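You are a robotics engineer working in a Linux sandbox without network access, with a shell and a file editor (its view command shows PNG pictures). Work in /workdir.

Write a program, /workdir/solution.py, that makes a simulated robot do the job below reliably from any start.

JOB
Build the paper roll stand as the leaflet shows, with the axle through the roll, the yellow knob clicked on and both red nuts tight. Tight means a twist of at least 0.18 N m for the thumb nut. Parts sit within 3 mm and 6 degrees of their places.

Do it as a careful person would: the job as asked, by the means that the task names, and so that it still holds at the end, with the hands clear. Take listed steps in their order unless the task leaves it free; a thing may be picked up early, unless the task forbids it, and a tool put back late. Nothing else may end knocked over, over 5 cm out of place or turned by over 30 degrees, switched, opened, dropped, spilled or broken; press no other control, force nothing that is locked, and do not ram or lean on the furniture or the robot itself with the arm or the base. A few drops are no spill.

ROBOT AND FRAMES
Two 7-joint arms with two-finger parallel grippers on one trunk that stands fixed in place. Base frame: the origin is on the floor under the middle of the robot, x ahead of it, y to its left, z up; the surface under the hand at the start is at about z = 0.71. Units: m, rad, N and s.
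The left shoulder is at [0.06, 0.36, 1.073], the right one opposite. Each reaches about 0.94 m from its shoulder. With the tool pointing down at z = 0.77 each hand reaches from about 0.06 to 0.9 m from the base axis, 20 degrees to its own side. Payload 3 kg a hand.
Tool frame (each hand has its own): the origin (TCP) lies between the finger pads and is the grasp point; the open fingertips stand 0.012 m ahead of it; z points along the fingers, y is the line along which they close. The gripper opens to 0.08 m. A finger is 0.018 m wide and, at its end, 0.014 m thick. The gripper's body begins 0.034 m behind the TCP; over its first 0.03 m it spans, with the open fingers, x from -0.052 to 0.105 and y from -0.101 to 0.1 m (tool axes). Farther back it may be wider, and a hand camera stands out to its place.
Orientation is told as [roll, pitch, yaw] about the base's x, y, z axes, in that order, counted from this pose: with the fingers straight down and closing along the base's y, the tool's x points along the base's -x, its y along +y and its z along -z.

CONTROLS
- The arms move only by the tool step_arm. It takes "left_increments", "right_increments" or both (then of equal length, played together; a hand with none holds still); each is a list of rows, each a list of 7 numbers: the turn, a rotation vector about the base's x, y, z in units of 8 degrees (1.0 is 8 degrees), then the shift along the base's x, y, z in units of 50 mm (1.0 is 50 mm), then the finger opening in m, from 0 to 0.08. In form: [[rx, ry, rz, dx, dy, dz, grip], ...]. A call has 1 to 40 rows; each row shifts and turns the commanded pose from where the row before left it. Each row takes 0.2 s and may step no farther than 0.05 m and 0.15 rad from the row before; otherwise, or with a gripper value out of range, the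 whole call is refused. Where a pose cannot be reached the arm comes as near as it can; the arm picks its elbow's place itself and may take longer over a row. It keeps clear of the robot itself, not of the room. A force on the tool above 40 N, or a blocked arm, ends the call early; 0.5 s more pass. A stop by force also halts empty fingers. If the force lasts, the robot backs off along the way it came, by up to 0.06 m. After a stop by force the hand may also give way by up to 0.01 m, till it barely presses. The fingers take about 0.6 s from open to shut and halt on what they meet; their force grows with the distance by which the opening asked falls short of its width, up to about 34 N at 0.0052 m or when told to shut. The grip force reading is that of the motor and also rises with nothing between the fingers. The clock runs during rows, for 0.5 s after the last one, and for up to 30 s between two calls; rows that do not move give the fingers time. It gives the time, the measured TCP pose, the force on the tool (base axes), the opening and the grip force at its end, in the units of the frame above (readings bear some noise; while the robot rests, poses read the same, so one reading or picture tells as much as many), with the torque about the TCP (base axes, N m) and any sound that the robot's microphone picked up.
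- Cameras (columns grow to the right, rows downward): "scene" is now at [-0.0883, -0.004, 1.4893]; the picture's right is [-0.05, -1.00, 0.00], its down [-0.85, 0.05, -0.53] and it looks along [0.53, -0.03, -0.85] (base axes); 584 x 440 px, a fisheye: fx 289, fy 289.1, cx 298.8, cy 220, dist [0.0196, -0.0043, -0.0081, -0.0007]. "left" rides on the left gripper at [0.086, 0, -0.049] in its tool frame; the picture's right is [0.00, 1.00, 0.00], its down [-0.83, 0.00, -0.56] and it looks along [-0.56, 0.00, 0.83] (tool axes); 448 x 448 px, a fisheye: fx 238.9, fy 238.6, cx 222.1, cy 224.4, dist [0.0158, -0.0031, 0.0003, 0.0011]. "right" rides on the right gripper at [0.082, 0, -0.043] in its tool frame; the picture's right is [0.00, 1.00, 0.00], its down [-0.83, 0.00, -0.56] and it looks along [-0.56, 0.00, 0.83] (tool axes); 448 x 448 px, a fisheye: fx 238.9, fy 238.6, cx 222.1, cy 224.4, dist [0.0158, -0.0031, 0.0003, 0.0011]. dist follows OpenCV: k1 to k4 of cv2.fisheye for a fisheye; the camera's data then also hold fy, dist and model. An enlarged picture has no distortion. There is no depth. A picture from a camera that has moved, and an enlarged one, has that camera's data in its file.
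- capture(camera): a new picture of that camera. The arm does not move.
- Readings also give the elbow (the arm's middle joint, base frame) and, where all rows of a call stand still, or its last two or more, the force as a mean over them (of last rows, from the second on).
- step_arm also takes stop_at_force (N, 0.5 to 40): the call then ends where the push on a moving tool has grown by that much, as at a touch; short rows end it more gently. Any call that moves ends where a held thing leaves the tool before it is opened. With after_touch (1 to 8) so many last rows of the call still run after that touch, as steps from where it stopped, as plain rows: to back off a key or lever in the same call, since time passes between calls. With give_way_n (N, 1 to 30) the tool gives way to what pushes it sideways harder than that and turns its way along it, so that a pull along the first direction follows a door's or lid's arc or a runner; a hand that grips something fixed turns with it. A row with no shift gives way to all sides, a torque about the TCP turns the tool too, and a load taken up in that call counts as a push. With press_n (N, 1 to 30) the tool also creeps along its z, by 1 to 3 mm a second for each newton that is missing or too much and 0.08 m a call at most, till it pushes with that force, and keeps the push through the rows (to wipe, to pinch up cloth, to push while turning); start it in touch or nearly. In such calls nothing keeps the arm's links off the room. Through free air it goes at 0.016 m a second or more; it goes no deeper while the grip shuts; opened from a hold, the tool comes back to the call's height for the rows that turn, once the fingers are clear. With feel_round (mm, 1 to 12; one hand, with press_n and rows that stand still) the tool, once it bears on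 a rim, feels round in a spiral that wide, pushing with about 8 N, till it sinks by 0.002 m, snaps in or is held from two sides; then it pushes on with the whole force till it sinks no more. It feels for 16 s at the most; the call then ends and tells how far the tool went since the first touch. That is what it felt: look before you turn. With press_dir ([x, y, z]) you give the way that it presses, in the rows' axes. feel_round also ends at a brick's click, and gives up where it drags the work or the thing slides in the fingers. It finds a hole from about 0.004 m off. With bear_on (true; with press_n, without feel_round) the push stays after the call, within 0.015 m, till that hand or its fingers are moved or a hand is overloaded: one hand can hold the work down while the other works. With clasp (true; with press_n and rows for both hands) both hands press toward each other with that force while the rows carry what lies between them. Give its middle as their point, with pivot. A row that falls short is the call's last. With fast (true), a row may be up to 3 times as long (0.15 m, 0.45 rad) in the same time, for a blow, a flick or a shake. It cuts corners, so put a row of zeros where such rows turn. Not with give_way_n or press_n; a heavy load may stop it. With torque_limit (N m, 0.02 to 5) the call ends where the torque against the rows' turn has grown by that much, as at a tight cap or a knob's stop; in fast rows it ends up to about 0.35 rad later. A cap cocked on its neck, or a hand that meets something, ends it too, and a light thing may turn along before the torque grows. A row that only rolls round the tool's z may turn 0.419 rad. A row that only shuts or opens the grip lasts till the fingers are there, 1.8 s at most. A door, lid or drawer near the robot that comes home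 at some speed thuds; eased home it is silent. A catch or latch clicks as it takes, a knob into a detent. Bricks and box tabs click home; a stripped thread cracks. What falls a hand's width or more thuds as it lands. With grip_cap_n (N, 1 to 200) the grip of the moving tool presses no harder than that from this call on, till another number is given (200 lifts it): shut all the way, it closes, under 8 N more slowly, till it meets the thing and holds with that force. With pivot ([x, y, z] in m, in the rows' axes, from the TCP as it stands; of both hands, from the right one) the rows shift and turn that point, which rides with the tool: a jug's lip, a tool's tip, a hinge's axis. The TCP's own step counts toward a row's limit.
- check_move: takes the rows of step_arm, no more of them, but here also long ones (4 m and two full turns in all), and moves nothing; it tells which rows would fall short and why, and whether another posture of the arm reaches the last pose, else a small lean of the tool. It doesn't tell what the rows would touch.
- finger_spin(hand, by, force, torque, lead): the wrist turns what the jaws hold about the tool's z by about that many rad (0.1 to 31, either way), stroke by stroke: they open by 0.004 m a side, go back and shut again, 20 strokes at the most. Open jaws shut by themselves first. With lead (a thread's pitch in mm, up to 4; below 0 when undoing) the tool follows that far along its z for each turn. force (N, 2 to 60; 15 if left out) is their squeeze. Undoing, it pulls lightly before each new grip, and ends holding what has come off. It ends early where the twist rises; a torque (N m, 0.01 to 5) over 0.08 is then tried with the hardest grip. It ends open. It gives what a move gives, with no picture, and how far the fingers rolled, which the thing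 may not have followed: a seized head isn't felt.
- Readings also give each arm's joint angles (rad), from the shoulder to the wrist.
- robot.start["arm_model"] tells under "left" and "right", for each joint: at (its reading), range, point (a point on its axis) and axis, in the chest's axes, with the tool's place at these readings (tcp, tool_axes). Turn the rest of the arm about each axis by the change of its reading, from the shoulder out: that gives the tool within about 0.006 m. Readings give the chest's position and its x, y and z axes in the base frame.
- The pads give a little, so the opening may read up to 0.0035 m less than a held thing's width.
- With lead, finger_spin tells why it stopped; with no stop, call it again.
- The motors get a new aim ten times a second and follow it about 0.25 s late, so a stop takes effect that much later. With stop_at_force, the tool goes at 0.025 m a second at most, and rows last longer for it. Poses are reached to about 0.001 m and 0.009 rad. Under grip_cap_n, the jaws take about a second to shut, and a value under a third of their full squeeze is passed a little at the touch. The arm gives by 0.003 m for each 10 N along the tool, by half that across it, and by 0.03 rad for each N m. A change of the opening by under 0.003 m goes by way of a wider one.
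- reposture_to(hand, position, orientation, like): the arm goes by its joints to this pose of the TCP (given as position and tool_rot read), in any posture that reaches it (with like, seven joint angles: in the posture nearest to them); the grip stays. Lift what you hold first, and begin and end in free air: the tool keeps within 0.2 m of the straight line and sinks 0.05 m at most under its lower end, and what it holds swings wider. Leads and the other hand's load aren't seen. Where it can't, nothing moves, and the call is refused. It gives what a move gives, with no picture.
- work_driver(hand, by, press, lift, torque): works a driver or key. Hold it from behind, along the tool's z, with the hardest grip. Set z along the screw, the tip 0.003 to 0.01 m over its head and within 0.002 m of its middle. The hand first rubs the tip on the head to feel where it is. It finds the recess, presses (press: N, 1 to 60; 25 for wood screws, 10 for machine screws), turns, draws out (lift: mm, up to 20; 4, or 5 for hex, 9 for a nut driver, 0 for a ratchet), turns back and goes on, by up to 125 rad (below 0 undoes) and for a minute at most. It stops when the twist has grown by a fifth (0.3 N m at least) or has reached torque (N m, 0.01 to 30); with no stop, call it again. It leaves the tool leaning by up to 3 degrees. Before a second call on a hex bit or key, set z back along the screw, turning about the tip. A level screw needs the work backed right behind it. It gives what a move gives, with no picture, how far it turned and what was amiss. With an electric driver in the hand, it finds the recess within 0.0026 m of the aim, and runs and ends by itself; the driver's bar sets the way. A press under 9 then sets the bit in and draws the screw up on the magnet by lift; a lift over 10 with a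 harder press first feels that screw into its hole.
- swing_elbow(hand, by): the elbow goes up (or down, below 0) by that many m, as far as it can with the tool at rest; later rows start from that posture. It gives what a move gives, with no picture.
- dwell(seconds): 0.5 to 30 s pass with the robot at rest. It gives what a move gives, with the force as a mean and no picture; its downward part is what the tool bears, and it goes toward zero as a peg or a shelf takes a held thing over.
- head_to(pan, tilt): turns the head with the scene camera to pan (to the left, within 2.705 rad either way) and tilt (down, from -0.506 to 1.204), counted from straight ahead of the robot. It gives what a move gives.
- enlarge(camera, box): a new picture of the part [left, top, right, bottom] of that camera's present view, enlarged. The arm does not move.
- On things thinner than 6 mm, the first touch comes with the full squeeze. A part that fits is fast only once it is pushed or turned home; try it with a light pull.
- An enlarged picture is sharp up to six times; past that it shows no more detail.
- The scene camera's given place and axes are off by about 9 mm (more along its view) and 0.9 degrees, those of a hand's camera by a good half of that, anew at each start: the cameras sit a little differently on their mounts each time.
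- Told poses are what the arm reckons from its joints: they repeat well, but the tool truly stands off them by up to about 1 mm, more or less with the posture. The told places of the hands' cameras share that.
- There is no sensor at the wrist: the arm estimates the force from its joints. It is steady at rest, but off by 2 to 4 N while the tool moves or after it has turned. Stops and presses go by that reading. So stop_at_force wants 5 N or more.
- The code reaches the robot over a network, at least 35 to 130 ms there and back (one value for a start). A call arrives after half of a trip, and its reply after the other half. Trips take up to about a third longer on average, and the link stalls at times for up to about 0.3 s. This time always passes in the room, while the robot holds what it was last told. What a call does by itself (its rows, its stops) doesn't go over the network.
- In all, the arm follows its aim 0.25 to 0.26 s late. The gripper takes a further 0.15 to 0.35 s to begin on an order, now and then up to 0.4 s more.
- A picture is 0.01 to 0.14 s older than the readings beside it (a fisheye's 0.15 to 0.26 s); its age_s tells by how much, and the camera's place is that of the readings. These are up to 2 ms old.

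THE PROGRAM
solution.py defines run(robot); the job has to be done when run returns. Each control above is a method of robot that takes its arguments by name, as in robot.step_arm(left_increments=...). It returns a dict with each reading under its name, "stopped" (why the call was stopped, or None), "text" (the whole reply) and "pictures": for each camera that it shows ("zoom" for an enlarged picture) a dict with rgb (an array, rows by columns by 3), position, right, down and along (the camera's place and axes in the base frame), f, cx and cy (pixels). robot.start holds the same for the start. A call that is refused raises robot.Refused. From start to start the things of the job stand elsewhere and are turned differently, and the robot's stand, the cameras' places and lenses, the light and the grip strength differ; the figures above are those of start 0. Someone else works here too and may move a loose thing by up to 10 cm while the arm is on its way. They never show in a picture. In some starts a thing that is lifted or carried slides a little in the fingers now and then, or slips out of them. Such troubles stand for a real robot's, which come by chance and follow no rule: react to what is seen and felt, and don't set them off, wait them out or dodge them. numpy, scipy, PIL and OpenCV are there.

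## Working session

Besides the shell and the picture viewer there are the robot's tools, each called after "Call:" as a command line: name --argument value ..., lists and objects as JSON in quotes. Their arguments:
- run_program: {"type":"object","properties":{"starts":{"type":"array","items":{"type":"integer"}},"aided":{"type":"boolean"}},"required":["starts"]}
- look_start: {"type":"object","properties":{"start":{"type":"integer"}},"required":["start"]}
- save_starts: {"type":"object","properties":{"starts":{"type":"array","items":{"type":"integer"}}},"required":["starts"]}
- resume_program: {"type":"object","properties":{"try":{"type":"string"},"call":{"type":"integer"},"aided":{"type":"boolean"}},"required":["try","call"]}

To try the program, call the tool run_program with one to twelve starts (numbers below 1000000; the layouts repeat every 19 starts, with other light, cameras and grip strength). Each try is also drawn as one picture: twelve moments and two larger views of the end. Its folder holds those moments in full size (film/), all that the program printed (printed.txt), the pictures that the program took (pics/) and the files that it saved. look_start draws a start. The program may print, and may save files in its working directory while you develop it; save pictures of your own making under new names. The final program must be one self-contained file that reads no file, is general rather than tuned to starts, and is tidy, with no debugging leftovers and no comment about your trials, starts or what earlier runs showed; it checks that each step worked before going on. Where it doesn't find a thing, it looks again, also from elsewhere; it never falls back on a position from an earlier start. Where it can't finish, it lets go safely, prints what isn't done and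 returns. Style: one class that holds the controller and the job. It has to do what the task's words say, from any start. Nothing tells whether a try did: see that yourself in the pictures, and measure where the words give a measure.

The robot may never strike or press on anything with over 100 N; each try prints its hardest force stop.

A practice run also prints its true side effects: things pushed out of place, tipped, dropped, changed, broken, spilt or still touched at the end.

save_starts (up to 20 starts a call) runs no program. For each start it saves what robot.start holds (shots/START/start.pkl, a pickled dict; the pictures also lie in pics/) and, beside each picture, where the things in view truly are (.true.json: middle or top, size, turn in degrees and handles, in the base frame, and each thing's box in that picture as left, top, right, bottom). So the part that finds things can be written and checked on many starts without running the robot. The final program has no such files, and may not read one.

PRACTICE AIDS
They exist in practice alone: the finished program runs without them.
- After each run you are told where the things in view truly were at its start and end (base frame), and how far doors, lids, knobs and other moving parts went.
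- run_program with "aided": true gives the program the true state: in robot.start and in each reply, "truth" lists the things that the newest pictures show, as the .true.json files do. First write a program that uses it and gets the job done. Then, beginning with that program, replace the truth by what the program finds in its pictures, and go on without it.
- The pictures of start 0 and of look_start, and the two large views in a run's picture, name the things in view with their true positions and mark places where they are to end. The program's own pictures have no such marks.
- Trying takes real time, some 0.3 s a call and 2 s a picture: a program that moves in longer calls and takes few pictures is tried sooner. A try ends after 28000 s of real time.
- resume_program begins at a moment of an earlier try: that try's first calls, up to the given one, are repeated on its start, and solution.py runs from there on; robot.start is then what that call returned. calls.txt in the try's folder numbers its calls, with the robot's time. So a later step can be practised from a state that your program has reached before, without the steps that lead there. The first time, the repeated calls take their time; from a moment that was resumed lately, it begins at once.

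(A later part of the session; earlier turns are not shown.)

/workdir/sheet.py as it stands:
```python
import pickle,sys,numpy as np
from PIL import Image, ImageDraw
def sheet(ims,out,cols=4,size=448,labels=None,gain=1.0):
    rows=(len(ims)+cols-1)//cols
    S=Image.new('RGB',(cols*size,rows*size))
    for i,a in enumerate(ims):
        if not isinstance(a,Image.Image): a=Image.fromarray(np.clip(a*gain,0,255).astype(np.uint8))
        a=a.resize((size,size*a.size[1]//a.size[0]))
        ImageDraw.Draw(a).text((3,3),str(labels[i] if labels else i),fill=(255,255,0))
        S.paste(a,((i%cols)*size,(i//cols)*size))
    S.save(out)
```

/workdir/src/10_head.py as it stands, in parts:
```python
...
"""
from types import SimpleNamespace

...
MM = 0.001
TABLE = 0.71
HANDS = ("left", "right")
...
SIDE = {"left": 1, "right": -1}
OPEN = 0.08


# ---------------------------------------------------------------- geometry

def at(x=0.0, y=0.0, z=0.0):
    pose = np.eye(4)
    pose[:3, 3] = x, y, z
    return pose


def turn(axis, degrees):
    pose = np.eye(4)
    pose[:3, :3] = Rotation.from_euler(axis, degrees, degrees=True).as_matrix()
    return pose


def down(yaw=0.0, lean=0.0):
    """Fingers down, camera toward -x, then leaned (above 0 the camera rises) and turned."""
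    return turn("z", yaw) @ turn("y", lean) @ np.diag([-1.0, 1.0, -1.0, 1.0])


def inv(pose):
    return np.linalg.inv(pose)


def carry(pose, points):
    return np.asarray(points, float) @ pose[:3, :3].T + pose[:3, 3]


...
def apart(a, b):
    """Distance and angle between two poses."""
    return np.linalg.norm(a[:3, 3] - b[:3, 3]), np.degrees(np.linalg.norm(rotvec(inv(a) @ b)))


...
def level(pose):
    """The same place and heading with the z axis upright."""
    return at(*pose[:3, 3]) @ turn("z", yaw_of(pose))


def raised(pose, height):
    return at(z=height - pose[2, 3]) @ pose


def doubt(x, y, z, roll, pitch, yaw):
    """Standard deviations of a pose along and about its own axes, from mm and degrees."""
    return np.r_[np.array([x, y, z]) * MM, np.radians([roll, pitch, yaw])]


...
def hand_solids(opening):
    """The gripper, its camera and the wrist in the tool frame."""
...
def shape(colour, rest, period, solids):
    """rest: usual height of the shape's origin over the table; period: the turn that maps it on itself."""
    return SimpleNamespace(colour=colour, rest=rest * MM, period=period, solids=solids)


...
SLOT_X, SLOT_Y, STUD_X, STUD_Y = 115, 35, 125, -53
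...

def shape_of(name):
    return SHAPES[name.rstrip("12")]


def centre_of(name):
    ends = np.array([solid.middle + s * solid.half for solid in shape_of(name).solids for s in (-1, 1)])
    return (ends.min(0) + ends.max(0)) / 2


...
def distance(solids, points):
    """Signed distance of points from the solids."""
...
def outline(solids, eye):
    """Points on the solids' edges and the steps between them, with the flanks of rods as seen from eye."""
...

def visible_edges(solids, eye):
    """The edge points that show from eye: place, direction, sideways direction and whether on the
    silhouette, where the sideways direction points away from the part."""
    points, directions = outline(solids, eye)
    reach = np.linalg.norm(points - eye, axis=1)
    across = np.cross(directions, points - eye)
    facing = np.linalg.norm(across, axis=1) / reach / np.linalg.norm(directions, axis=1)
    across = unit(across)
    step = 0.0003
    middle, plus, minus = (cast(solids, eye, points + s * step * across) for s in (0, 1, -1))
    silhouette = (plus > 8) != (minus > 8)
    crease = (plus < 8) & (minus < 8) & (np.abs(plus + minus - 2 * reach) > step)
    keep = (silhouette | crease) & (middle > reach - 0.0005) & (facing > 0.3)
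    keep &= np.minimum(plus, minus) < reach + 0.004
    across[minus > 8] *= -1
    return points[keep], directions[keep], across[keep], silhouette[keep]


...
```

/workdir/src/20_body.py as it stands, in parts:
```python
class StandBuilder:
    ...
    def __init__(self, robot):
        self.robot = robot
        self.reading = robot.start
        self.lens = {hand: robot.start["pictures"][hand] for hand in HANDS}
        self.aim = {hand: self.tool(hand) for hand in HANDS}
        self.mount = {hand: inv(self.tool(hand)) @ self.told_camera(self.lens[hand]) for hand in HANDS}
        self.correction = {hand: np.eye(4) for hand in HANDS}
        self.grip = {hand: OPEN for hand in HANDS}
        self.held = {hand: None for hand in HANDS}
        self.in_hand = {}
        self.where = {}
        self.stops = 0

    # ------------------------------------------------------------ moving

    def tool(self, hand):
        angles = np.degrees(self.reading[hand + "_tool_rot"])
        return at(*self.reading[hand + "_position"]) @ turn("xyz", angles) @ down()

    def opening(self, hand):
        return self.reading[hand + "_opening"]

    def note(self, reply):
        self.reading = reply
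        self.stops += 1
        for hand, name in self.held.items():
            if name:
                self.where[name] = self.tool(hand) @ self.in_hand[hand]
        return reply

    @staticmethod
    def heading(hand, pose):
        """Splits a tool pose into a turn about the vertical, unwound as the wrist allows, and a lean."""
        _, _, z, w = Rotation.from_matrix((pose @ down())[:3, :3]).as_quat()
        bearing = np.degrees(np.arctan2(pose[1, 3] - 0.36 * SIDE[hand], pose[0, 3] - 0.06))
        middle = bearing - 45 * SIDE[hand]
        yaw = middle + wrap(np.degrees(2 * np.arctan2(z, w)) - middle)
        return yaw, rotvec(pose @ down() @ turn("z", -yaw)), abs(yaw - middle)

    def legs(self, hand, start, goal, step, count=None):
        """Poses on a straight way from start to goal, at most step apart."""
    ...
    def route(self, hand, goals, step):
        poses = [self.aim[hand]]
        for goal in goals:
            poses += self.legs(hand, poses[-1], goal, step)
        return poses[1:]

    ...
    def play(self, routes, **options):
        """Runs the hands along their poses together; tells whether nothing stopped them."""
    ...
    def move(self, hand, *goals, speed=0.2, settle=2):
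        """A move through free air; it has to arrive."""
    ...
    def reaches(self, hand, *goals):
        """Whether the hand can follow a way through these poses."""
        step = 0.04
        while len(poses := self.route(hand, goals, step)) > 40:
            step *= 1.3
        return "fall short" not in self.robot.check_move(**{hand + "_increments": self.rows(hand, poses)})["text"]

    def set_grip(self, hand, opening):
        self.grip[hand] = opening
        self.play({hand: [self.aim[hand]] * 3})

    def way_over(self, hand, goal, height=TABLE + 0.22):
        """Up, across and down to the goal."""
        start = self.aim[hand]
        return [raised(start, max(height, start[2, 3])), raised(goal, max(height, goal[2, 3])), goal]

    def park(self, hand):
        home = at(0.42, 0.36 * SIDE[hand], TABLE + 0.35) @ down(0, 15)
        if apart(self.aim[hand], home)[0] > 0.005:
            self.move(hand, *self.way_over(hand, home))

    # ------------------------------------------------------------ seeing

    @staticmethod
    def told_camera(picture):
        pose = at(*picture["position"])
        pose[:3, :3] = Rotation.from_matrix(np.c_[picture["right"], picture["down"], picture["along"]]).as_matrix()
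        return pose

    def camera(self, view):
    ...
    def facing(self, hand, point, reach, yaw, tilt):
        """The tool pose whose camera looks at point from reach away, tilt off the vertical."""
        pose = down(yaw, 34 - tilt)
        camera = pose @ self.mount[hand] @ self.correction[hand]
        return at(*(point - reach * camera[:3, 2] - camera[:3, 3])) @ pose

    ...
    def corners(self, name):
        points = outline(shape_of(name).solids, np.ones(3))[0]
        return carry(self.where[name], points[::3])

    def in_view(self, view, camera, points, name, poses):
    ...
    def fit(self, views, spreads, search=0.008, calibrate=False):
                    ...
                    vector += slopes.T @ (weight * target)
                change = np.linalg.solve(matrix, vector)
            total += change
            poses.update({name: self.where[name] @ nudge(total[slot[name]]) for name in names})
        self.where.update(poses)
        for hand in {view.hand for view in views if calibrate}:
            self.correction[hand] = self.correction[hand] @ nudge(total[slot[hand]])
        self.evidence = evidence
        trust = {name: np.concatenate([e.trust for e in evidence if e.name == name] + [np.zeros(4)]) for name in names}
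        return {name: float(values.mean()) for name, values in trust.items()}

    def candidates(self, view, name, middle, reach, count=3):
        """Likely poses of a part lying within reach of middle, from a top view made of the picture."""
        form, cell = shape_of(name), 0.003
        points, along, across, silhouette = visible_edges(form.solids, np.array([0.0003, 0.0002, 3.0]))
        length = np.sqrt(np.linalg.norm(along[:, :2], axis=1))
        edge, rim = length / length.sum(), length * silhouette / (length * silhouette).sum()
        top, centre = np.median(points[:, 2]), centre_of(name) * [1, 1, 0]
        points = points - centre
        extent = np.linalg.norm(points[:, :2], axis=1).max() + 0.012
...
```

View /workdir/tmp/a.png

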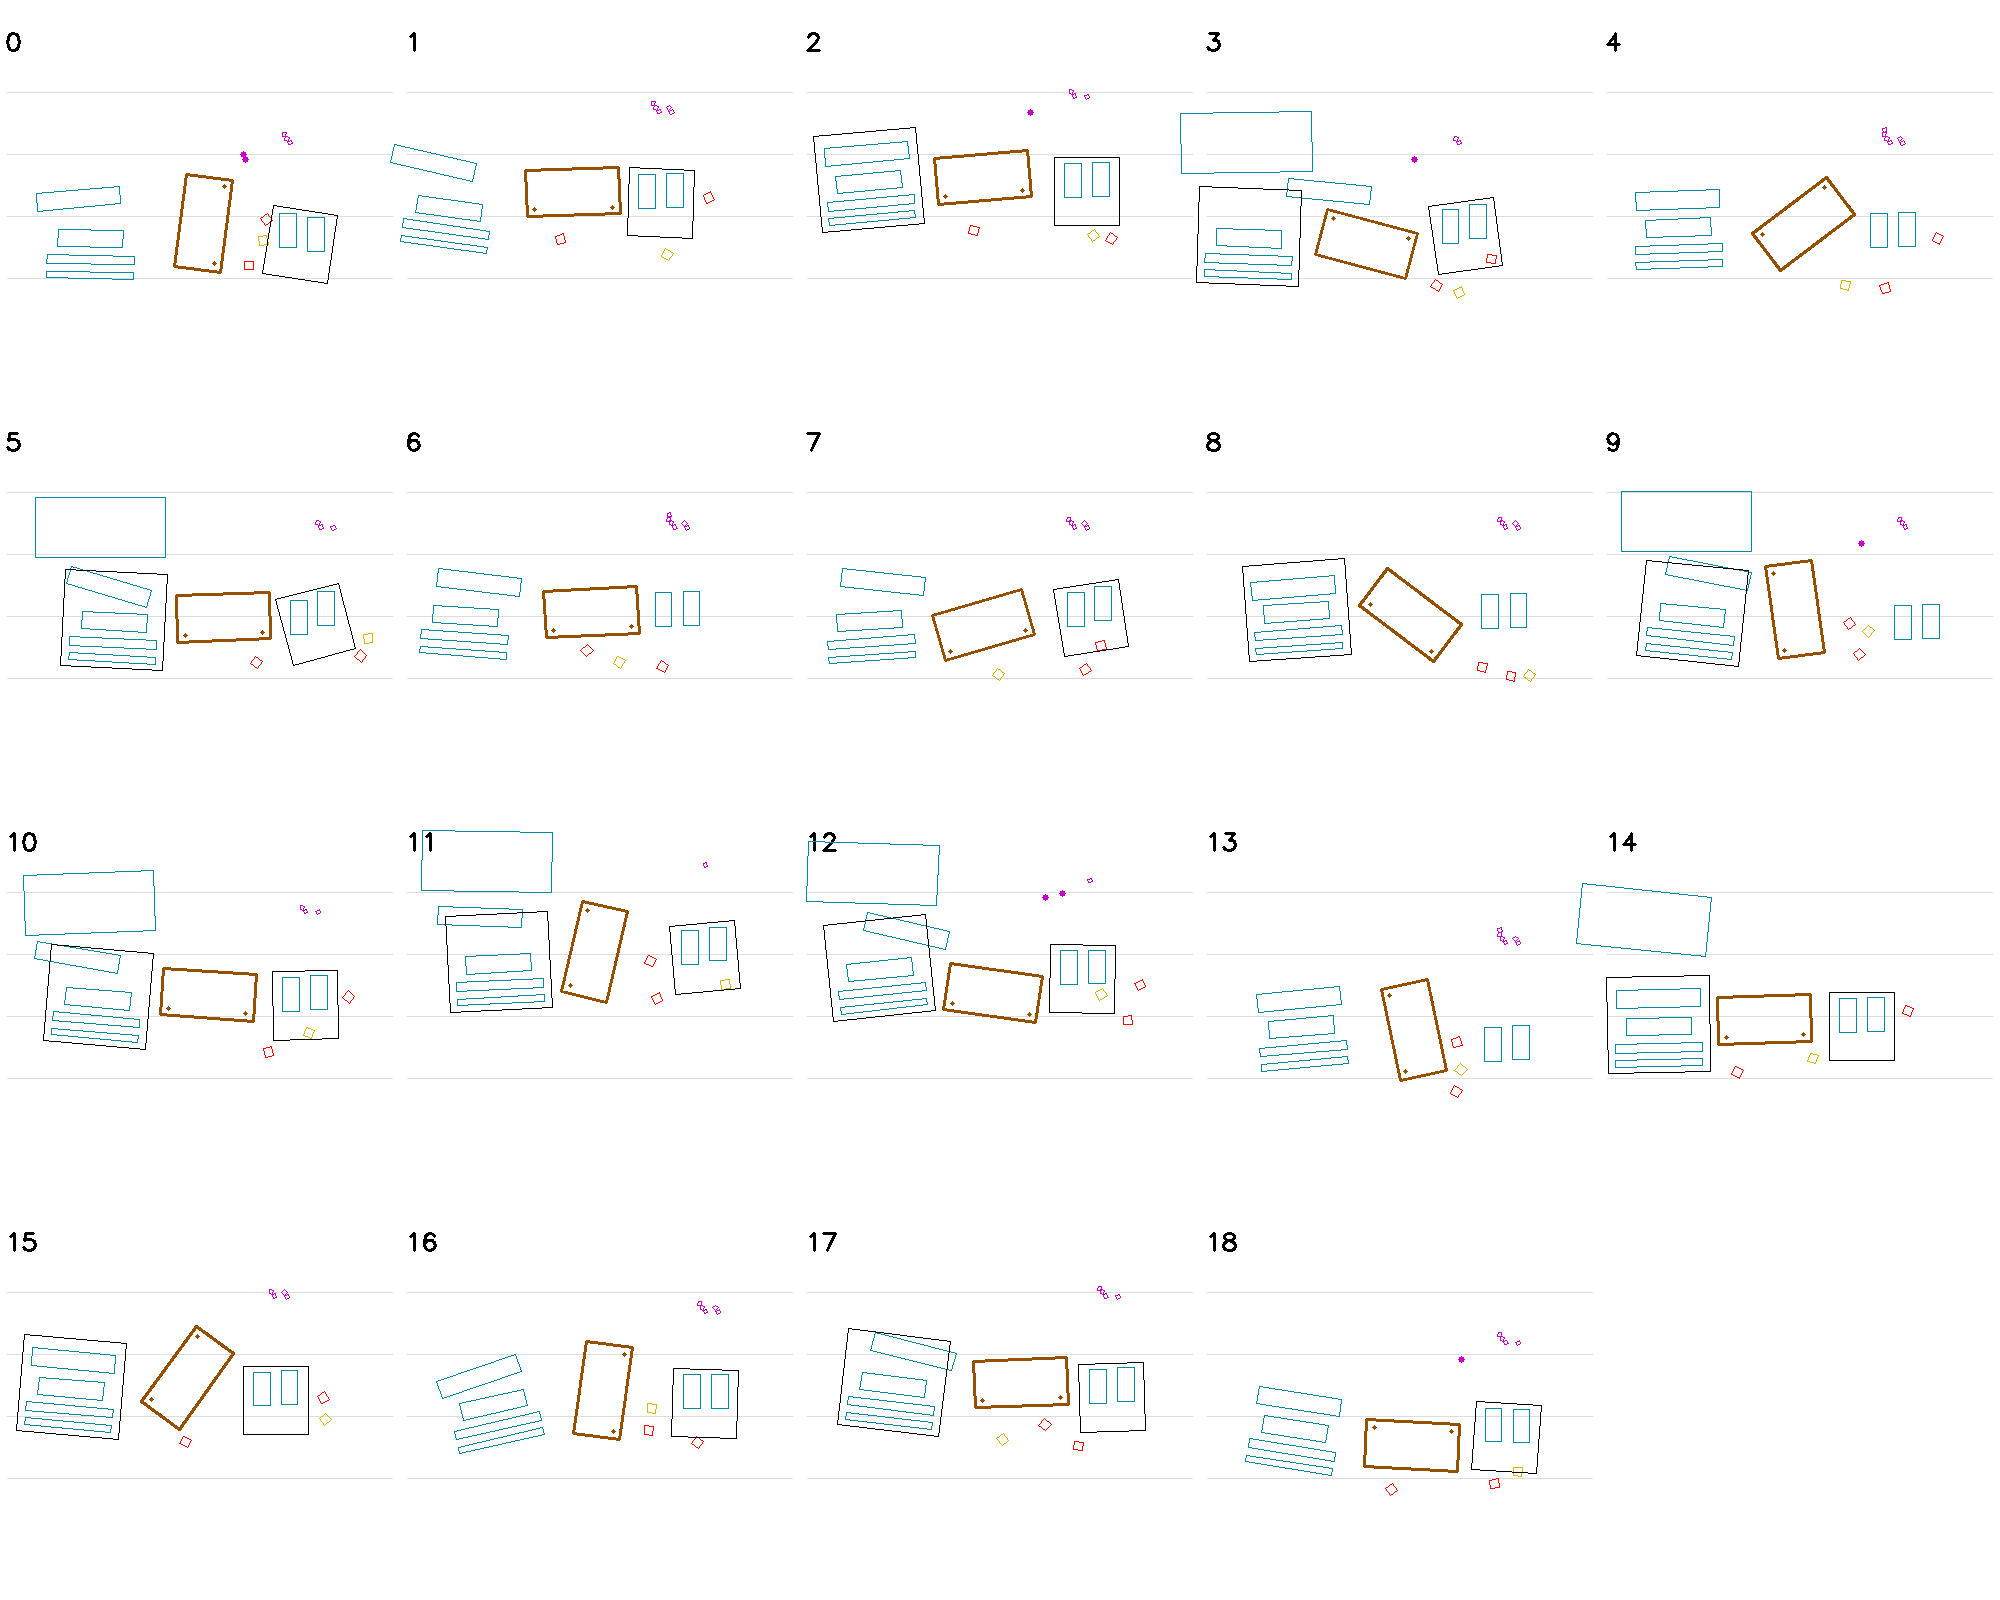

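```bash
cd /workdir && python3 - <<'EOF'
b=open('src/20_body.py').read()
b=b.replace('''        self.where = {}
        self.stops = 0
''','''        self.where = {}
        self.mounted = {}
        self.stops = 0
''')
old=b[b.index('    def way_over('):b.index('    # ------------------------------------------------------------ seeing')]
new='''    def hull(self, hand, pose):
        """Points on a hand and on what it holds, with the tool at that pose."""
        points = outline(hand_solids(self.opening(hand)), np.ones(3))[0][::2]
        if self.held[hand]:
            points = np.vstack([points, carry(self.in_hand[hand], points_of(self.held[hand]))])
        return carry(pose, points)

    def clearance(self, hand, pose, ignore=()):
        """How near a hand and what it holds would come to the parts that lie around."""
        points, solids = self.hull(hand, pose), hand_solids(self.opening(hand))
        gaps = [points[:, 2].min() - TABLE + 0.01]
        for name, place in self.where.items():
            if name not in (*ignore, *self.held.values()) and apart(place, pose)[0] < 0.5:
                gaps += [distance(shape_of(name).solids, carry(inv(place), points)).min(),
                         distance(solids, carry(inv(pose), self.corners(name))).min()]
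        return min(gaps)

    def way_over(self, hand, goal):
        """Up, across above everything on the table, and down to the goal."""
        start = self.aim[hand]
        if apart(start, goal)[0] < 0.02 and apart(start, goal)[1] < 10:
            return [goal]
        top = max([self.corners(name)[:, 2].max() for name in self.where if name not in self.held.values()]
                  + [TABLE + 0.06])
        hang = max(pose[2, 3] - self.hull(hand, pose)[:, 2].min() for pose in self.legs(hand, start, goal, 0, 4))
        return [raised(pose, max(top + hang + 0.025, pose[2, 3])) for pose in (start, goal)] + [goal]

    def go(self, hand, goal):
        self.move(hand, *self.way_over(hand, goal))

    def park(self, hand):
        home = at(0.42, 0.36 * SIDE[hand], TABLE + 0.35) @ down(0, 15)
        if apart(self.aim[hand], home)[0] > 0.005:
            self.go(hand, home)

    def choose(self, hand, poses, ignore=(), room=0.004):
        """The index of the first pose that the hand can take up clear of things, else of the clearest one."""
        poses = {i: pose for i, pose in enumerate(poses) if self.heading(hand, pose)[2] < WRIST}
        gaps = {i: min(self.clearance(hand, pose, ignore), room) for i, pose in poses.items()}
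        for i in sorted(gaps, key=lambda i: -gaps[i])[:8]:
            if gaps[i] > -0.002 and self.reaches(hand, *self.way_over(hand, poses[i])):
                return i
        raise RuntimeError(f"the {hand} hand has no way to get there")

    def creep(self, hand, goal, speed=0.02, force=9):
        """A slow move that ends at a touch; tells whether it got there untouched."""
        return self.play({hand: self.route(hand, [goal], speed * 0.2) + [goal]}, stop_at_force=force)

    def press(self, hand, force, seconds=2.0, **options):
        """Pushes along the fingers until the force is there, then eases off where the tool has got to."""
        self.play({hand: [self.aim[hand]] * int(seconds * 5)}, press_n=force, **options)
        self.aim[hand] = self.tool(hand) @ at(z=self.push(hand) * GIVE)

    def push(self, hand):
        """The force with which the tool presses along its fingers."""
        return -np.dot(self.reading[hand + "_contact_force"], self.tool(hand)[:3, 2])

'''
b=b.replace(old,new)
b=b.replace('''        points = outline(shape_of(name).solids, np.ones(3))[0]
        return carry(self.where[name], points[::3])
''','''        return carry(self.where[name], points_of(name))
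''')
old=b[b.index('        trust = {name: np.concatenate'):b.index('    def candidates(')]
new='''        for hand, name in self.held.items():
            if name in names:
                self.in_hand[hand] = inv(self.tool(hand)) @ self.where[name]
        return {name: self.agreement([e for e in evidence if e.name == name]) for name in names}

    @staticmethod
    def agreement(evidence):
        trust = np.concatenate([np.zeros(4)] + [e.trust for e in evidence])
        rim = np.concatenate([np.zeros(2)] + [e.trust[e.silhouette] for e in evidence])
        return (trust.mean() + rim.mean()) / 2

'''
b=b.replace(old,new)
open('src/20_body.py','w').write(b)
h=open('src/10_head.py').read()
h=h.replace('''OPEN = 0.08
''','''OPEN = 0.08
WRIST = 150  # how far a hand turns to either side of its middle
GIVE = 0.0003  # how far the arm yields along the fingers for each newton
SEEN = 0.62  # the share of a part's edges that a picture has to bear out
''')
h=h.replace('''def visible_edges(''','''@cache
def points_of(name):
    return outline(shape_of(name).solids, np.ones(3))[0][::2]


def visible_edges(''')
h=h.replace('from types import','from functools import cache\nfrom types import')
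open('src/10_head.py','w').write(h)
EOF
cat > src/30_find.py <<'EOF'

    # ------------------------------------------------------------ finding

    def ground(self, name, pose):
        """The height at which a loose part would rest at this place."""
        if name.rstrip("12") not in ("nut", "knob"):
            return TABLE + shape_of(name).rest
        for support, floor in (("board", 0.02), ("small tray", 0.004), ("large tray", 0.004)):
            if support in self.where:
                offset = carry(inv(self.where[support]), pose[:3, 3])
                if (np.abs(offset[:2]) < shape_of(support).solids[0].half[:2] - 0.008).all():
                    return TABLE + floor
        return TABLE

    def spot(self, view, name, middle, reach):
        """Looks for a loose part in a picture; tells whether it is there."""
        self.where.pop(name, None)
        others = [(shape_of(other).solids, inv(pose)) for other, pose in self.where.items() if "tray" not in other]
        found = []
        for rank, pose in enumerate(self.candidates(view, name, middle, reach)):
            self.where[name] = raised(pose, self.ground(name, pose))
            spread = doubt(6, 6, 0.5, 0.2, 0.2, 2) if name == "board" or "tray" in name else doubt(6, 6, 3, 1, 2, 2)
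            share = self.fit([view], {name: spread}, 0.010)[name] + 0.12 * ("tray" in name)
            pose = self.where.pop(name)
            centre = carry(pose, [centre_of(name)])
            free = "tray" in name or all(distance(solids, carry(back, centre))[0] > 0.007 for solids, back in others)
            if free and share > SEEN and self.evidence[0].seen > 0.4:
                found.append((share - 0.01 * rank, pose))
        if found:
            self.where[name] = max(found, key=lambda item: item[0])[1]
        return bool(found)

    def search(self, *names):
        """Looks over the table, from one place after another, until these parts are found."""
        missing = list(names)
        first = [hand for hand in HANDS if not self.held[hand]]
        if not any(name.rstrip("12") in ("fork", "nut", "knob") for name in names):
            first.reverse()
        for x, y, yaw in ((0.42, 0.36, 0), (0.58, 0.33, 0), (0.48, 0.08, -20), (0.4, 0.5, -60), (0.62, 0.1, -90)):
            for hand in reversed(first):
                self.go(hand, at(x, y * SIDE[hand], TABLE + 0.35) @ down(yaw * SIDE[hand], 15))
                view = self.look(hand)
                missing = [name for name in missing if not self.spot(view, name, view.told[:2, 3] + [0.1, 0], 0.45)]
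                self.park(hand)
                if not missing:
                    return
        raise RuntimeError(f"the {missing[0]} is not to be seen")

    def calibrate(self):
        """Finds how the cameras truly sit on the hands, from three views of the board by each."""
        views = []
        for hand in HANDS:
            for reach, yaw, tilt in ((0.34, 0, 16), (0.27, -85, 38), (0.27, 35, 34)):
                poses = [self.facing(hand, self.where["board"][:3, 3], reach, yaw * SIDE[hand], tilt + more)
                         for more in (0, 10, 20)]
                self.go(hand, poses[self.choose(hand, poses)])
                views.append(self.look(hand, self.corners("board"), 0.025))
            self.park(hand)
        if self.fit(views, {"board": doubt(8, 8, 1, 0.2, 0.2, 3)}, 0.02, calibrate=True)["board"] < SEEN:
            raise RuntimeError("the board does not show alike in all pictures")

    def measure(self, hands, spreads, points=None, search=0.006):
        """Measures parts anew with these hands' cameras; each has to be about where it is expected."""
        if "board" in spreads:
            self.where["board"] = raised(level(self.where["board"]), TABLE + 0.02)
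        points = np.vstack([self.corners(name) for name in spreads]) if points is None else points
        before = dict(self.where), dict(self.in_hand)
        views = [self.look(hand, points) for hand in hands]
        for scale in (1, 2.5):
            shares = self.fit(views, {name: spread * scale for name, spread in spreads.items()}, search * scale)
            if min(shares.values()) > SEEN:
                return
            self.where, self.in_hand = dict(before[0]), dict(before[1])
        self.doubted.add(min(shares, key=shares.get))
        raise RuntimeError(f"the {min(shares, key=shares.get)} is not where it was")

    # ------------------------------------------------------------ handling

    def close_on(self, hand, name, width):
        self.set_grip(hand, 0.0)
        if not -0.006 < self.opening(hand) - width < 0.003:
            self.set_grip(hand, min(width + 0.02, OPEN))
            self.doubted.add(name)
            raise RuntimeError(f"the fingers did not close on the {name} as they should")
        self.held[hand], self.in_hand[hand] = name, inv(self.tool(hand)) @ self.where[name]

    def let_go(self, hand, extra=0.016):
        self.held[hand] = None
        self.set_grip(hand, min(self.opening(hand) + extra, OPEN))

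    def take(self, hand, name, grasps, width, spread=None):
        """Grips a part by the first of the grasps, given in its frame, that the hand is free to use."""
        spread = doubt(3, 3, 2, 1, 1, 2) if spread is None else spread
        self.set_grip(hand, min(width + 0.018, OPEN))
        grasp = grasps[self.choose(hand, [self.where[name] @ grasp for grasp in grasps], [name])]
        self.go(hand, self.where[name] @ grasp @ at(z=-0.07))
        self.measure([hand], {name: spread})
        self.move(hand, self.where[name] @ grasp @ at(z=-0.028), speed=0.1)
        self.measure([hand], {name: spread / 2})
        self.move(hand, self.where[name] @ grasp @ at(z=-0.024), settle=0)
        if not self.creep(hand, self.where[name] @ grasp):
            self.doubted.add(name)
            raise RuntimeError(f"the {hand} hand met something on its way to the {name}")
        self.close_on(hand, name, width)

    def line_up(self, hand, target, others, cameras, points, precision=0.0004):
        """Brings the held part to the pose that target() gives, measuring it against the other parts."""
        name = self.held[hand]
        for attempt in range(5):
            self.measure(cameras, {name: doubt(2, 2, 2, 2, 2, 2) / (1 + attempt), **others}, points())
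            off, angle = apart(self.where[name], target())
            if off < precision * (1 + attempt / 2) and angle < 0.5 * (1 + attempt / 2):
                return
            self.move(hand, target() @ inv(self.where[name]) @ self.aim[hand], speed=0.05, settle=3)
        raise RuntimeError(f"the {name} cannot be lined up")
EOF
cat > src/40_job.py <<'EOF'

    # ------------------------------------------------------------ the job

    def survey(self):
        for hand in HANDS:
            self.park(hand)
        self.search("board")
        self.calibrate()
        self.search("small tray", "fork1", "fork2", "knob", "nut1", "nut2")
        self.search("large tray", "ledge", "bar", "axle", "roll")

    def hand_over(self, name):
        """The right hand offers a side piece so that the left can grip it from its forked end."""
        offer = at(0.45, -0.04, TABLE + 0.16) @ turn("z", 90) @ turn("y", -45)
        offer = offer @ turn("x", 0 if self.where[name][2, 2] > 0 else 180)
        grasp = FORK_GRASPS[0 if self.where[name][2, 2] > 0 else 1]
        self.go("right", offer @ inv(self.in_hand["right"]))
        self.set_grip("left", 0.074)
        self.go("left", self.where[name] @ grasp @ at(z=-0.06))
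        self.measure(["left"], {name: doubt(3, 3, 3, 3, 3, 3)})
        self.move("left", self.where[name] @ grasp @ at(z=-0.035), speed=0.1)
        if not self.creep("left", self.where[name] @ grasp):
            raise RuntimeError("the left hand bumped into the side piece")
        self.close_on("left", name, 0.054)
        self.let_go("right")
        self.move("right", self.aim["right"] @ at(z=-0.08))
        self.park("right")

    def mount_fork(self, name):
        if self.held["left"] != name:
            if self.held["right"] != name:
                lying = turn("x", 0 if self.where[name][2, 2] > 0 else 180)
                self.take("right", name, [lying @ at(0.016, 0, 0.0085) @ down()], 0.054)
            self.hand_over(name)
        taken = [seat[0, 3] for seat in self.mounted.values()]
        slots = [at(x, SLOT_Y * MM) for x in (-SLOT_X * MM, SLOT_X * MM) if x not in taken]
        slots.sort(key=lambda slot: apart(self.where["board"] @ slot, at(0.06, 0.36, TABLE))[0])
        seats = [slot @ turn("z", yaw) @ turn("y", -90) for slot in slots for yaw in (0, 180)]
        poses = [self.where["board"] @ seat @ at(0.019) @ inv(self.in_hand["left"]) for seat in seats]
        order = sorted(range(len(seats)), key=lambda i: (i // 2, self.heading("left", poses[i])[2]))
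        seat = seats[order[self.choose("left", [poses[i] for i in order], ["board"])]]

        def target(gap=0.019):
            return self.where["board"] @ seat @ at(gap)

        self.go("left", target(0.035) @ inv(self.in_hand["left"]))
        self.measure(["left"], {name: doubt(3, 3, 3, 3, 3, 3), "board": BOARD})
        self.move("left", target() @ inv(self.in_hand["left"]), speed=0.05)
        self.line_up("left", target, {"board": BOARD / 2}, ["left"], lambda: self.corners(name))
        self.press("left", 10)
        if self.where[name][2, 3] - target(0)[2, 3] > 0.012:
            self.press("left", 15, feel_round=4)
        self.press("left", 25)
        self.move("left", self.aim["left"] @ at(z=-0.005), speed=0.05)
        self.creep("left", self.aim["left"] @ at(z=-0.004), 0.005, 6)
        self.measure(["left"], {name: doubt(2, 2, 2, 2, 2, 2), "board": BOARD / 2}, self.corners(name))
        self.press("left", 10)
        self.let_go("left")
        self.move("left", self.aim["left"] @ at(z=-0.04))
        self.measure(["left"], {name: doubt(2, 2, 2, 2, 2, 2), "board": BOARD / 2}, self.corners(name))
        print('seated', show(inv(target(0)) @ self.where[name]))
        self.mounted[name] = seat
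EOF
python3 - <<'EOF'
h=open('/workdir/src/10_head.py').read()
h=h.replace('''def shape_of(name):''','''BOARD = doubt(3, 3, 0.6, 0.15, 0.15, 1)
FORK_GRASPS = [at(0.077) @ turn("y", -90) @ turn("z", yaw) for yaw in (180, 0)]


def shape_of(name):''').replace('''}


BOARD''','''}
BOARD''')
open('/workdir/src/10_head.py','w').write(h)
b=open('/workdir/src/20_body.py').read()
b=b.replace("        self.mounted = {}\n","        self.mounted = {}\n        self.doubted = set()\n")
open('/workdir/src/20_body.py','w').write(b)
EOF
cat > dev.py <<'EOF'

# ---- development hooks
import pickle, time, traceback, base64, zlib
np.set_printoptions(precision=2, suppress=True, linewidth=170)
def show(T): return f'{np.round(T[:3,3]*1000,1)} {np.round(Rotation.from_matrix(T[:3,:3]).as_euler("xyz",degrees=True),1)}'
def overlay(view, evidence):
    im=np.clip(view.rgb*min(2.0,150/np.percentile(view.rgb,75)),0,255).astype(np.uint8).copy()
    for e in evidence:
        if e.view is view:
            for u,t in zip(e.pixels,e.trust): cv2.circle(im,(int(u[0]*16),int(u[1]*16)),14,(0,255,0) if t>.5 else (255,0,255),-1,cv2.LINE_AA,4)
    return im
STATE=None
class Spy:
    def __init__(s,r): s.r=r; s.start=r.start; s.Refused=r.Refused; s.n=0; s.loud=True
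    def __getattr__(s,k):
        f=getattr(s.r,k)
        def g(**a):
            s.n+=1
            r=f(**a)
            opts={x:y for x,y in a.items() if 'increments' not in x}
            if k not in('capture','enlarge','check_move') and (opts or r.get('stopped') or 'Sound' in r['text'] or 'sound' in r['text'] or 'click' in r['text']):
                hs=[h for h in HANDS if h+'_increments' in a or a.get('hand')==h]
                extra=[l for l in r['text'].split('\n') if not l.startswith(('left_','right_','time_s','chest','head pan','truth'))]
                print(f' #{s.n} t={r["time_s"]:.0f} {k} {opts}',*[f'{h[0]} {np.array(r[h+"_position"])*1000} F{np.array(r[h+"_contact_force"]).round(1)} T{np.array(r[h+"_wrist_torque"])} o{r[h+"_opening"]*1000:.1f}' for h in hs],' '.join(extra)[:400])
            return r
        return g
class Dev(StandBuilder):
    views=[]; n=0; quiet=False; fits=[]
    def __init__(self,robot):
        robot=Spy(robot)
        if STATE:
            self.__dict__.update(pickle.loads(zlib.decompress(base64.b64decode(STATE)))); robot.n=self.calls
            self.robot=robot
        else: super().__init__(robot)
    def mark(self,label):
        d={k:v for k,v in self.__dict__.items() if k not in('robot','evidence')}; d['calls']=self.robot.n
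        d['lens']={h:{k:v for k,v in l.items() if k!='rgb'} for h,l in self.lens.items()}
        d['reading']={k:v for k,v in self.reading.items() if k not in('pictures','text','arm_model')}
        pickle.dump(d,open(f'mark_{label}.pkl','wb')); print(f'== {label} call {self.robot.n} t={self.reading["time_s"]:.0f}')
    def look(self,*a,**k):
        v=super().look(*a,**k); v.index=len(self.views); self.views.append(v); return v
    def spot(self,view,name,*a,**k):
        self.quiet=True; r=super().spot(view,name,*a,**k); self.quiet=False
        print(' spot',name,'view',view.index,show(self.where[name]) if r else None); return r
    def fit(self,views,spreads,*a,**k):
        before=dict(self.where); corr=dict(self.correction); self.evidence=[]
        r=super().fit(views,spreads,*a,**k)
        if not self.quiet:
            Dev.n+=1
            print(f' fit {Dev.n} #{self.robot.n} v{[v.index for v in views]}',' | '.join(f'{n} {r[n]:.2f} {show(inv(before[n])@self.where[n])}' for n in r))
            cv2.imwrite(f'fit{Dev.n:03d}.jpg',np.hstack([overlay(v,self.evidence) for v in views])[:,:,::-1])
            self.fits.append(dict(views=[v.index for v in views],spreads=spreads,a=a,k=k,where=before,corr=corr))
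        return r
    def dump(self):
        for v in self.views:
            v.contrast=None; v.lens={k:x for k,x in v.lens.items() if k!='rgb'}; v.rgb=cv2.imencode('.jpg',v.rgb,[1,97,cv2.IMWRITE_JPEG_SAMPLING_FACTOR,cv2.IMWRITE_JPEG_SAMPLING_FACTOR_444])[1]
        pickle.dump(dict(views=self.views,fits=self.fits,where=self.where,corr=self.correction,mount=self.mount),open('log.pkl','wb'))
def run(robot):
    s=Dev(robot)
    try: main(s)
    except Exception: traceback.print_exc(limit=-4,file=__import__('sys').stdout)
    s.dump()
EOF
cat > build.py <<'EOF'
"build.py            -> final solution.py;  build.py MAIN.py [mark.pkl] -> dev build (optionally resuming from a saved state)"
import sys,glob,base64,zlib,pickle
files=sorted(glob.glob('/workdir/src/[0-9]*.py'))
if len(sys.argv)>1: files=[f for f in files if not f.endswith('90_run.py')]
s=''.join(open(f).read() for f in files)
if len(sys.argv)>1:
    s+='\n'+open('/workdir/dev.py').read()+'\n'+open('/workdir/'+sys.argv[1]).read()
    if len(sys.argv)>2:
        d=open(sys.argv[2],'rb').read(); s+=f'\nSTATE={base64.b64encode(zlib.compress(d))!r}\n'; print('resume at call',pickle.loads(d)['calls'])
open('/workdir/solution.py','w').write(s)
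EOF
cat > t.py <<'EOF'
def main(s):
    s.survey(); s.mark('survey')
    s.mount_fork('fork1'); s.mark('fork1')
EOF
python3 - <<'EOF'
exec(open('/workdir/src/10_head.py').read())
offer = at(0.45, -0.04, TABLE + 0.16) @ turn("z", 90) @ turn("y", -45)
print(apart(offer@FORK_GRASPS[0],down(-90,-45)),apart(offer@down(),down(90,-45)))
EOF
python3 build.py t.py
```

```text
(np.float64(1.0282564800531357), np.float64(2.107522862732904e-14)) (np.float64(0.9803060746521975), np.float64(2.846105765657719e-31))
```

Call:
run_program --starts '[0]'

```text
start 0: the program ran to its end; ended at 124 s after 67 calls; force stops 0; side effects: none; picture: runs/007_start0/film.png
truly, at the start (base frame, m): roll stand board middle [0.476, -0.011, 0.731], turned -7.0 degrees; forked side piece middle [0.452, -0.285, 0.72], turned -62.0 degrees; forked side piece middle [0.441, -0.374, 0.72], turned -62.0 degrees; wooden axle middle [0.359, 0.353, 0.729], turned 179.0 degrees; drawing paper roll middle [0.427, 0.353, 0.742], turned 179.0 degrees; pen ledge middle [0.556, 0.392, 0.729], turned 95.0 degrees; paper clamp bar middle [0.309, 0.355, 0.726], turned -91.0 degrees; thumb nut middle [0.34, -0.158, 0.718], turned 0.0 degrees; thumb nut middle [0.489, -0.214, 0.718], turned -143.0 degrees; axle knob middle [0.421, -0.204, 0.72], turned 9.0 degrees; pine green marker cap middle [0.737, -0.291, 0.826], turned -74.0 degrees; small black parts tray middle [0.408, -0.324, 0.715], turned -99.0 degrees; emerald green marker cap middle [0.683, -0.147, 0.716], turned -77.0 degrees; salmon marker cap middle [0.749, -0.28, 0.829], turned -101.0 degrees; rose pink marker cap middle [0.697, -0.139, 0.716], turned -79.0 degrees; yellow marker cap middle [0.762, -0.272, 0.825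], turned -96.0 degrees
truly, at the end (base frame, m): roll stand board middle [0.476, -0.011, 0.731], turned -7.0 degrees; forked side piece middle [0.452, -0.285, 0.72], turned -62.0 degrees; forked side piece middle [0.366, 0.037, 0.769], turned 173.0 degrees; wooden axle middle [0.359, 0.353, 0.729], turned 179.0 degrees; drawing paper roll middle [0.427, 0.353, 0.742], turned 179.0 degrees; pen ledge middle [0.556, 0.392, 0.729], turned 95.0 degrees; paper clamp bar middle [0.309, 0.355, 0.726], turned -91.0 degrees; thumb nut middle [0.34, -0.158, 0.718], turned 0.0 degrees; thumb nut middle [0.489, -0.214, 0.718], turned -143.0 degrees; axle knob middle [0.421, -0.204, 0.72], turned 9.0 degrees; large black parts tray middle [0.433, 0.353, 0.719], turned -91.0 degrees; small black parts tray middle [0.408, -0.324, 0.715], turned -99.0 degrees; emerald green marker cap middle [0.683, -0.147, 0.716], turned -77.0 degrees; rose pink marker cap middle [0.697, -0.139, 0.716], turned -79.0 degrees; lilac marker cap middle [0.735, -0.331, 0.82], turned 26.0 degrees; pine green marker cap middle [0.737, -0.291, 0.826], turned -74.0 degrees
0.86 [-2.2 -4.7  0.6] [-0.3 -0.4  0.4]
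 spot small tray view 7 [ 409.2 -322.5  709.3] [-0.   0.1 81. ]
 spot fork1 view 7 [ 400.3 -368.6  723.6] [-0.  -0.9 -9.1]
 spot fork2 view 7 [ 410.1 -281.   724.9] [ 2.2  0.1 -8.6]
 spot knob view 7 [ 420.5 -205.3  711.1] [ 2.3 -4.2 -0.1]
 spot nut1 view 7 [ 339.  -153.7  700.9] [ 3.8 -0.  -0. ]
 spot nut2 view 7 [ 489.5 -213.6  708.2] [ 2.5 -8.2 -0.2]
 spot large tray view 8 [434.4 353.9 709.5] [-0.  0. 89.]
 spot ledge view 8 [554.4 390.4 721.7] [-0.7 -0.1 94.4]
 spot bar view 8 [308.8 354.3 722.1] [ 0.3  0.1 89. ]
 spot axle view 8 [360.2 474.7 727. ] [  0.   -1.8 -91.1]
 spot roll view 8 [425.7 352.4 744.3] [-0.  -0.1 88.8]
== survey call 29 t=50
 fit 2 #33 v[9] fork1 0.86 [ 1.9  0.7 -4.4] [0.7 0.6 0.1]
 fit 3 #35 v[10] fork1 0.82 [ 0.1 -0.1 -0.2] [-0. -0.  0.]
 #37 t=70 step_arm {'stop_at_force': 9} r [ 418.  -371.8  728. ] F[ 0.1 -1.5 -0.1] T[0.   0.08 0.17] o72.0 right joints allow a turn about the tool's z of: [2.967, -4.712]
 fit 4 #42 v[11] fork1 0.78 [-1.1 -0.6  0.6] [-0.8  0.5  0.5]
 #44 t=88 step_arm {'stop_at_force': 9} l [447.9  12.6 923.6] F[ 1.1 -0.2  1.1] T[-0.07 -0.01 -0.09] o74.0 left joints allow a turn about the tool's z of: [1.222, -4.363]
 fit 5 #53 v[12] fork1 0.77 [ 1.   0.8 -0.6] [ 1.  -0.3  0. ] | board 0.79 [-0.1 -0.8 -0.6] [ 0.1 -0.2 -0.1]
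 fit 6 #55 v[13] fork1 0.71 [ 0.2  0.2 -0.1] [-0.4 -0.3 -0.1] | board 0.72 [-0.1  0.4 -0.3] [ 0.1 -0.1  0.1]
 fit 7 #57 v[14] fork1 0.71 [ 0.  -0.2 -0.2] [ 0.  -0.1  0. ] | board 0.72 [ 0.  -0.  -0.4] [ 0.1 -0.2 -0.1]
 #58 t=111 step_arm {'press_n': 10} l [366.1  37.5 807.8] F[ 1.  -0.9  0.9] T[ 0.07  0.01 -0.03] o53.5 left joints allow a turn about the tool's z of: [5.061, -2.094]
 #59 t=114 step_arm {'press_n': 25} l [367.6  36.9 805.3] F[-0.1  6.  24.8] T[ 0.17  0.1  -0.18] o53.5 left joints allow a turn about the tool's z of: [5.061, -2.094]
 #62 t=118 step_arm {'stop_at_force': 6} l [367.4  36.9 805.4] F[1.  0.4 7.8] T[-0.21 -0.01  0.15] o53.5 left joints allow a turn about the tool's z of: [5.061, -2.094]
 fit 8 #63 v[15] fork1 0.66 [ 0.2 -0.3 -1.2] [-0.1 -0.9  0.2] | board 0.73 [ 0.1 -0.1 -0.4] [ 0.1 -0.2  0.1]
 #64 t=121 step_arm {'press_n': 10} l [367.3  36.9 805.3] F[ 0.1  1.2 10.4] T[-0.24 -0.05  0.12] o53.5 left joints allow a turn about the tool's z of: [5.061, -2.094]
 fit 9 #67 v[16] fork1 0.68 [-0.6 -0.3 -0.3] [-1.1  0.4 -0.1] | board 0.83 [-0.3 -0.2 -0.2] [ 0.  -0.1 -0.1]
seated [-0.7 -0.6  0.4] [-1.1 -0.2  0.1]
== fork1 call 67 t=124
```

```bash
cd /workdir && cat > fs.py <<'EOF'
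"fs.py RUN n1 n2 ... -> tmp/a.png of fit overlays"
import sys,cv2,numpy as np
from sheet import sheet
ims=[];lab=[]
for n in sys.argv[2:]:
    im=cv2.imread(f'runs/{sys.argv[1]}/fit{int(n):03d}.jpg')[:,:,::-1]
    for i in range(im.shape[1]//448): ims.append(im[:,i*448:i*448+448]); lab.append(n)
sheet(ims,'tmp/a.png',min(4,len(ims)),448,lab)
EOF
python3 fs.py 007_start0 2 3 4 5 6 7 8 9; sed -n 56,64p runs/007_start0/calls.txt
```

```text
56 108.6 s step_arm
57 108.6 s enlarge
58 111.3 s step_arm
59 113.9 s step_arm
60 115.0 s step_arm
61 116.2 s step_arm
62 118.0 s step_arm
63 118.0 s enlarge
64 120.7 s step_arm
```

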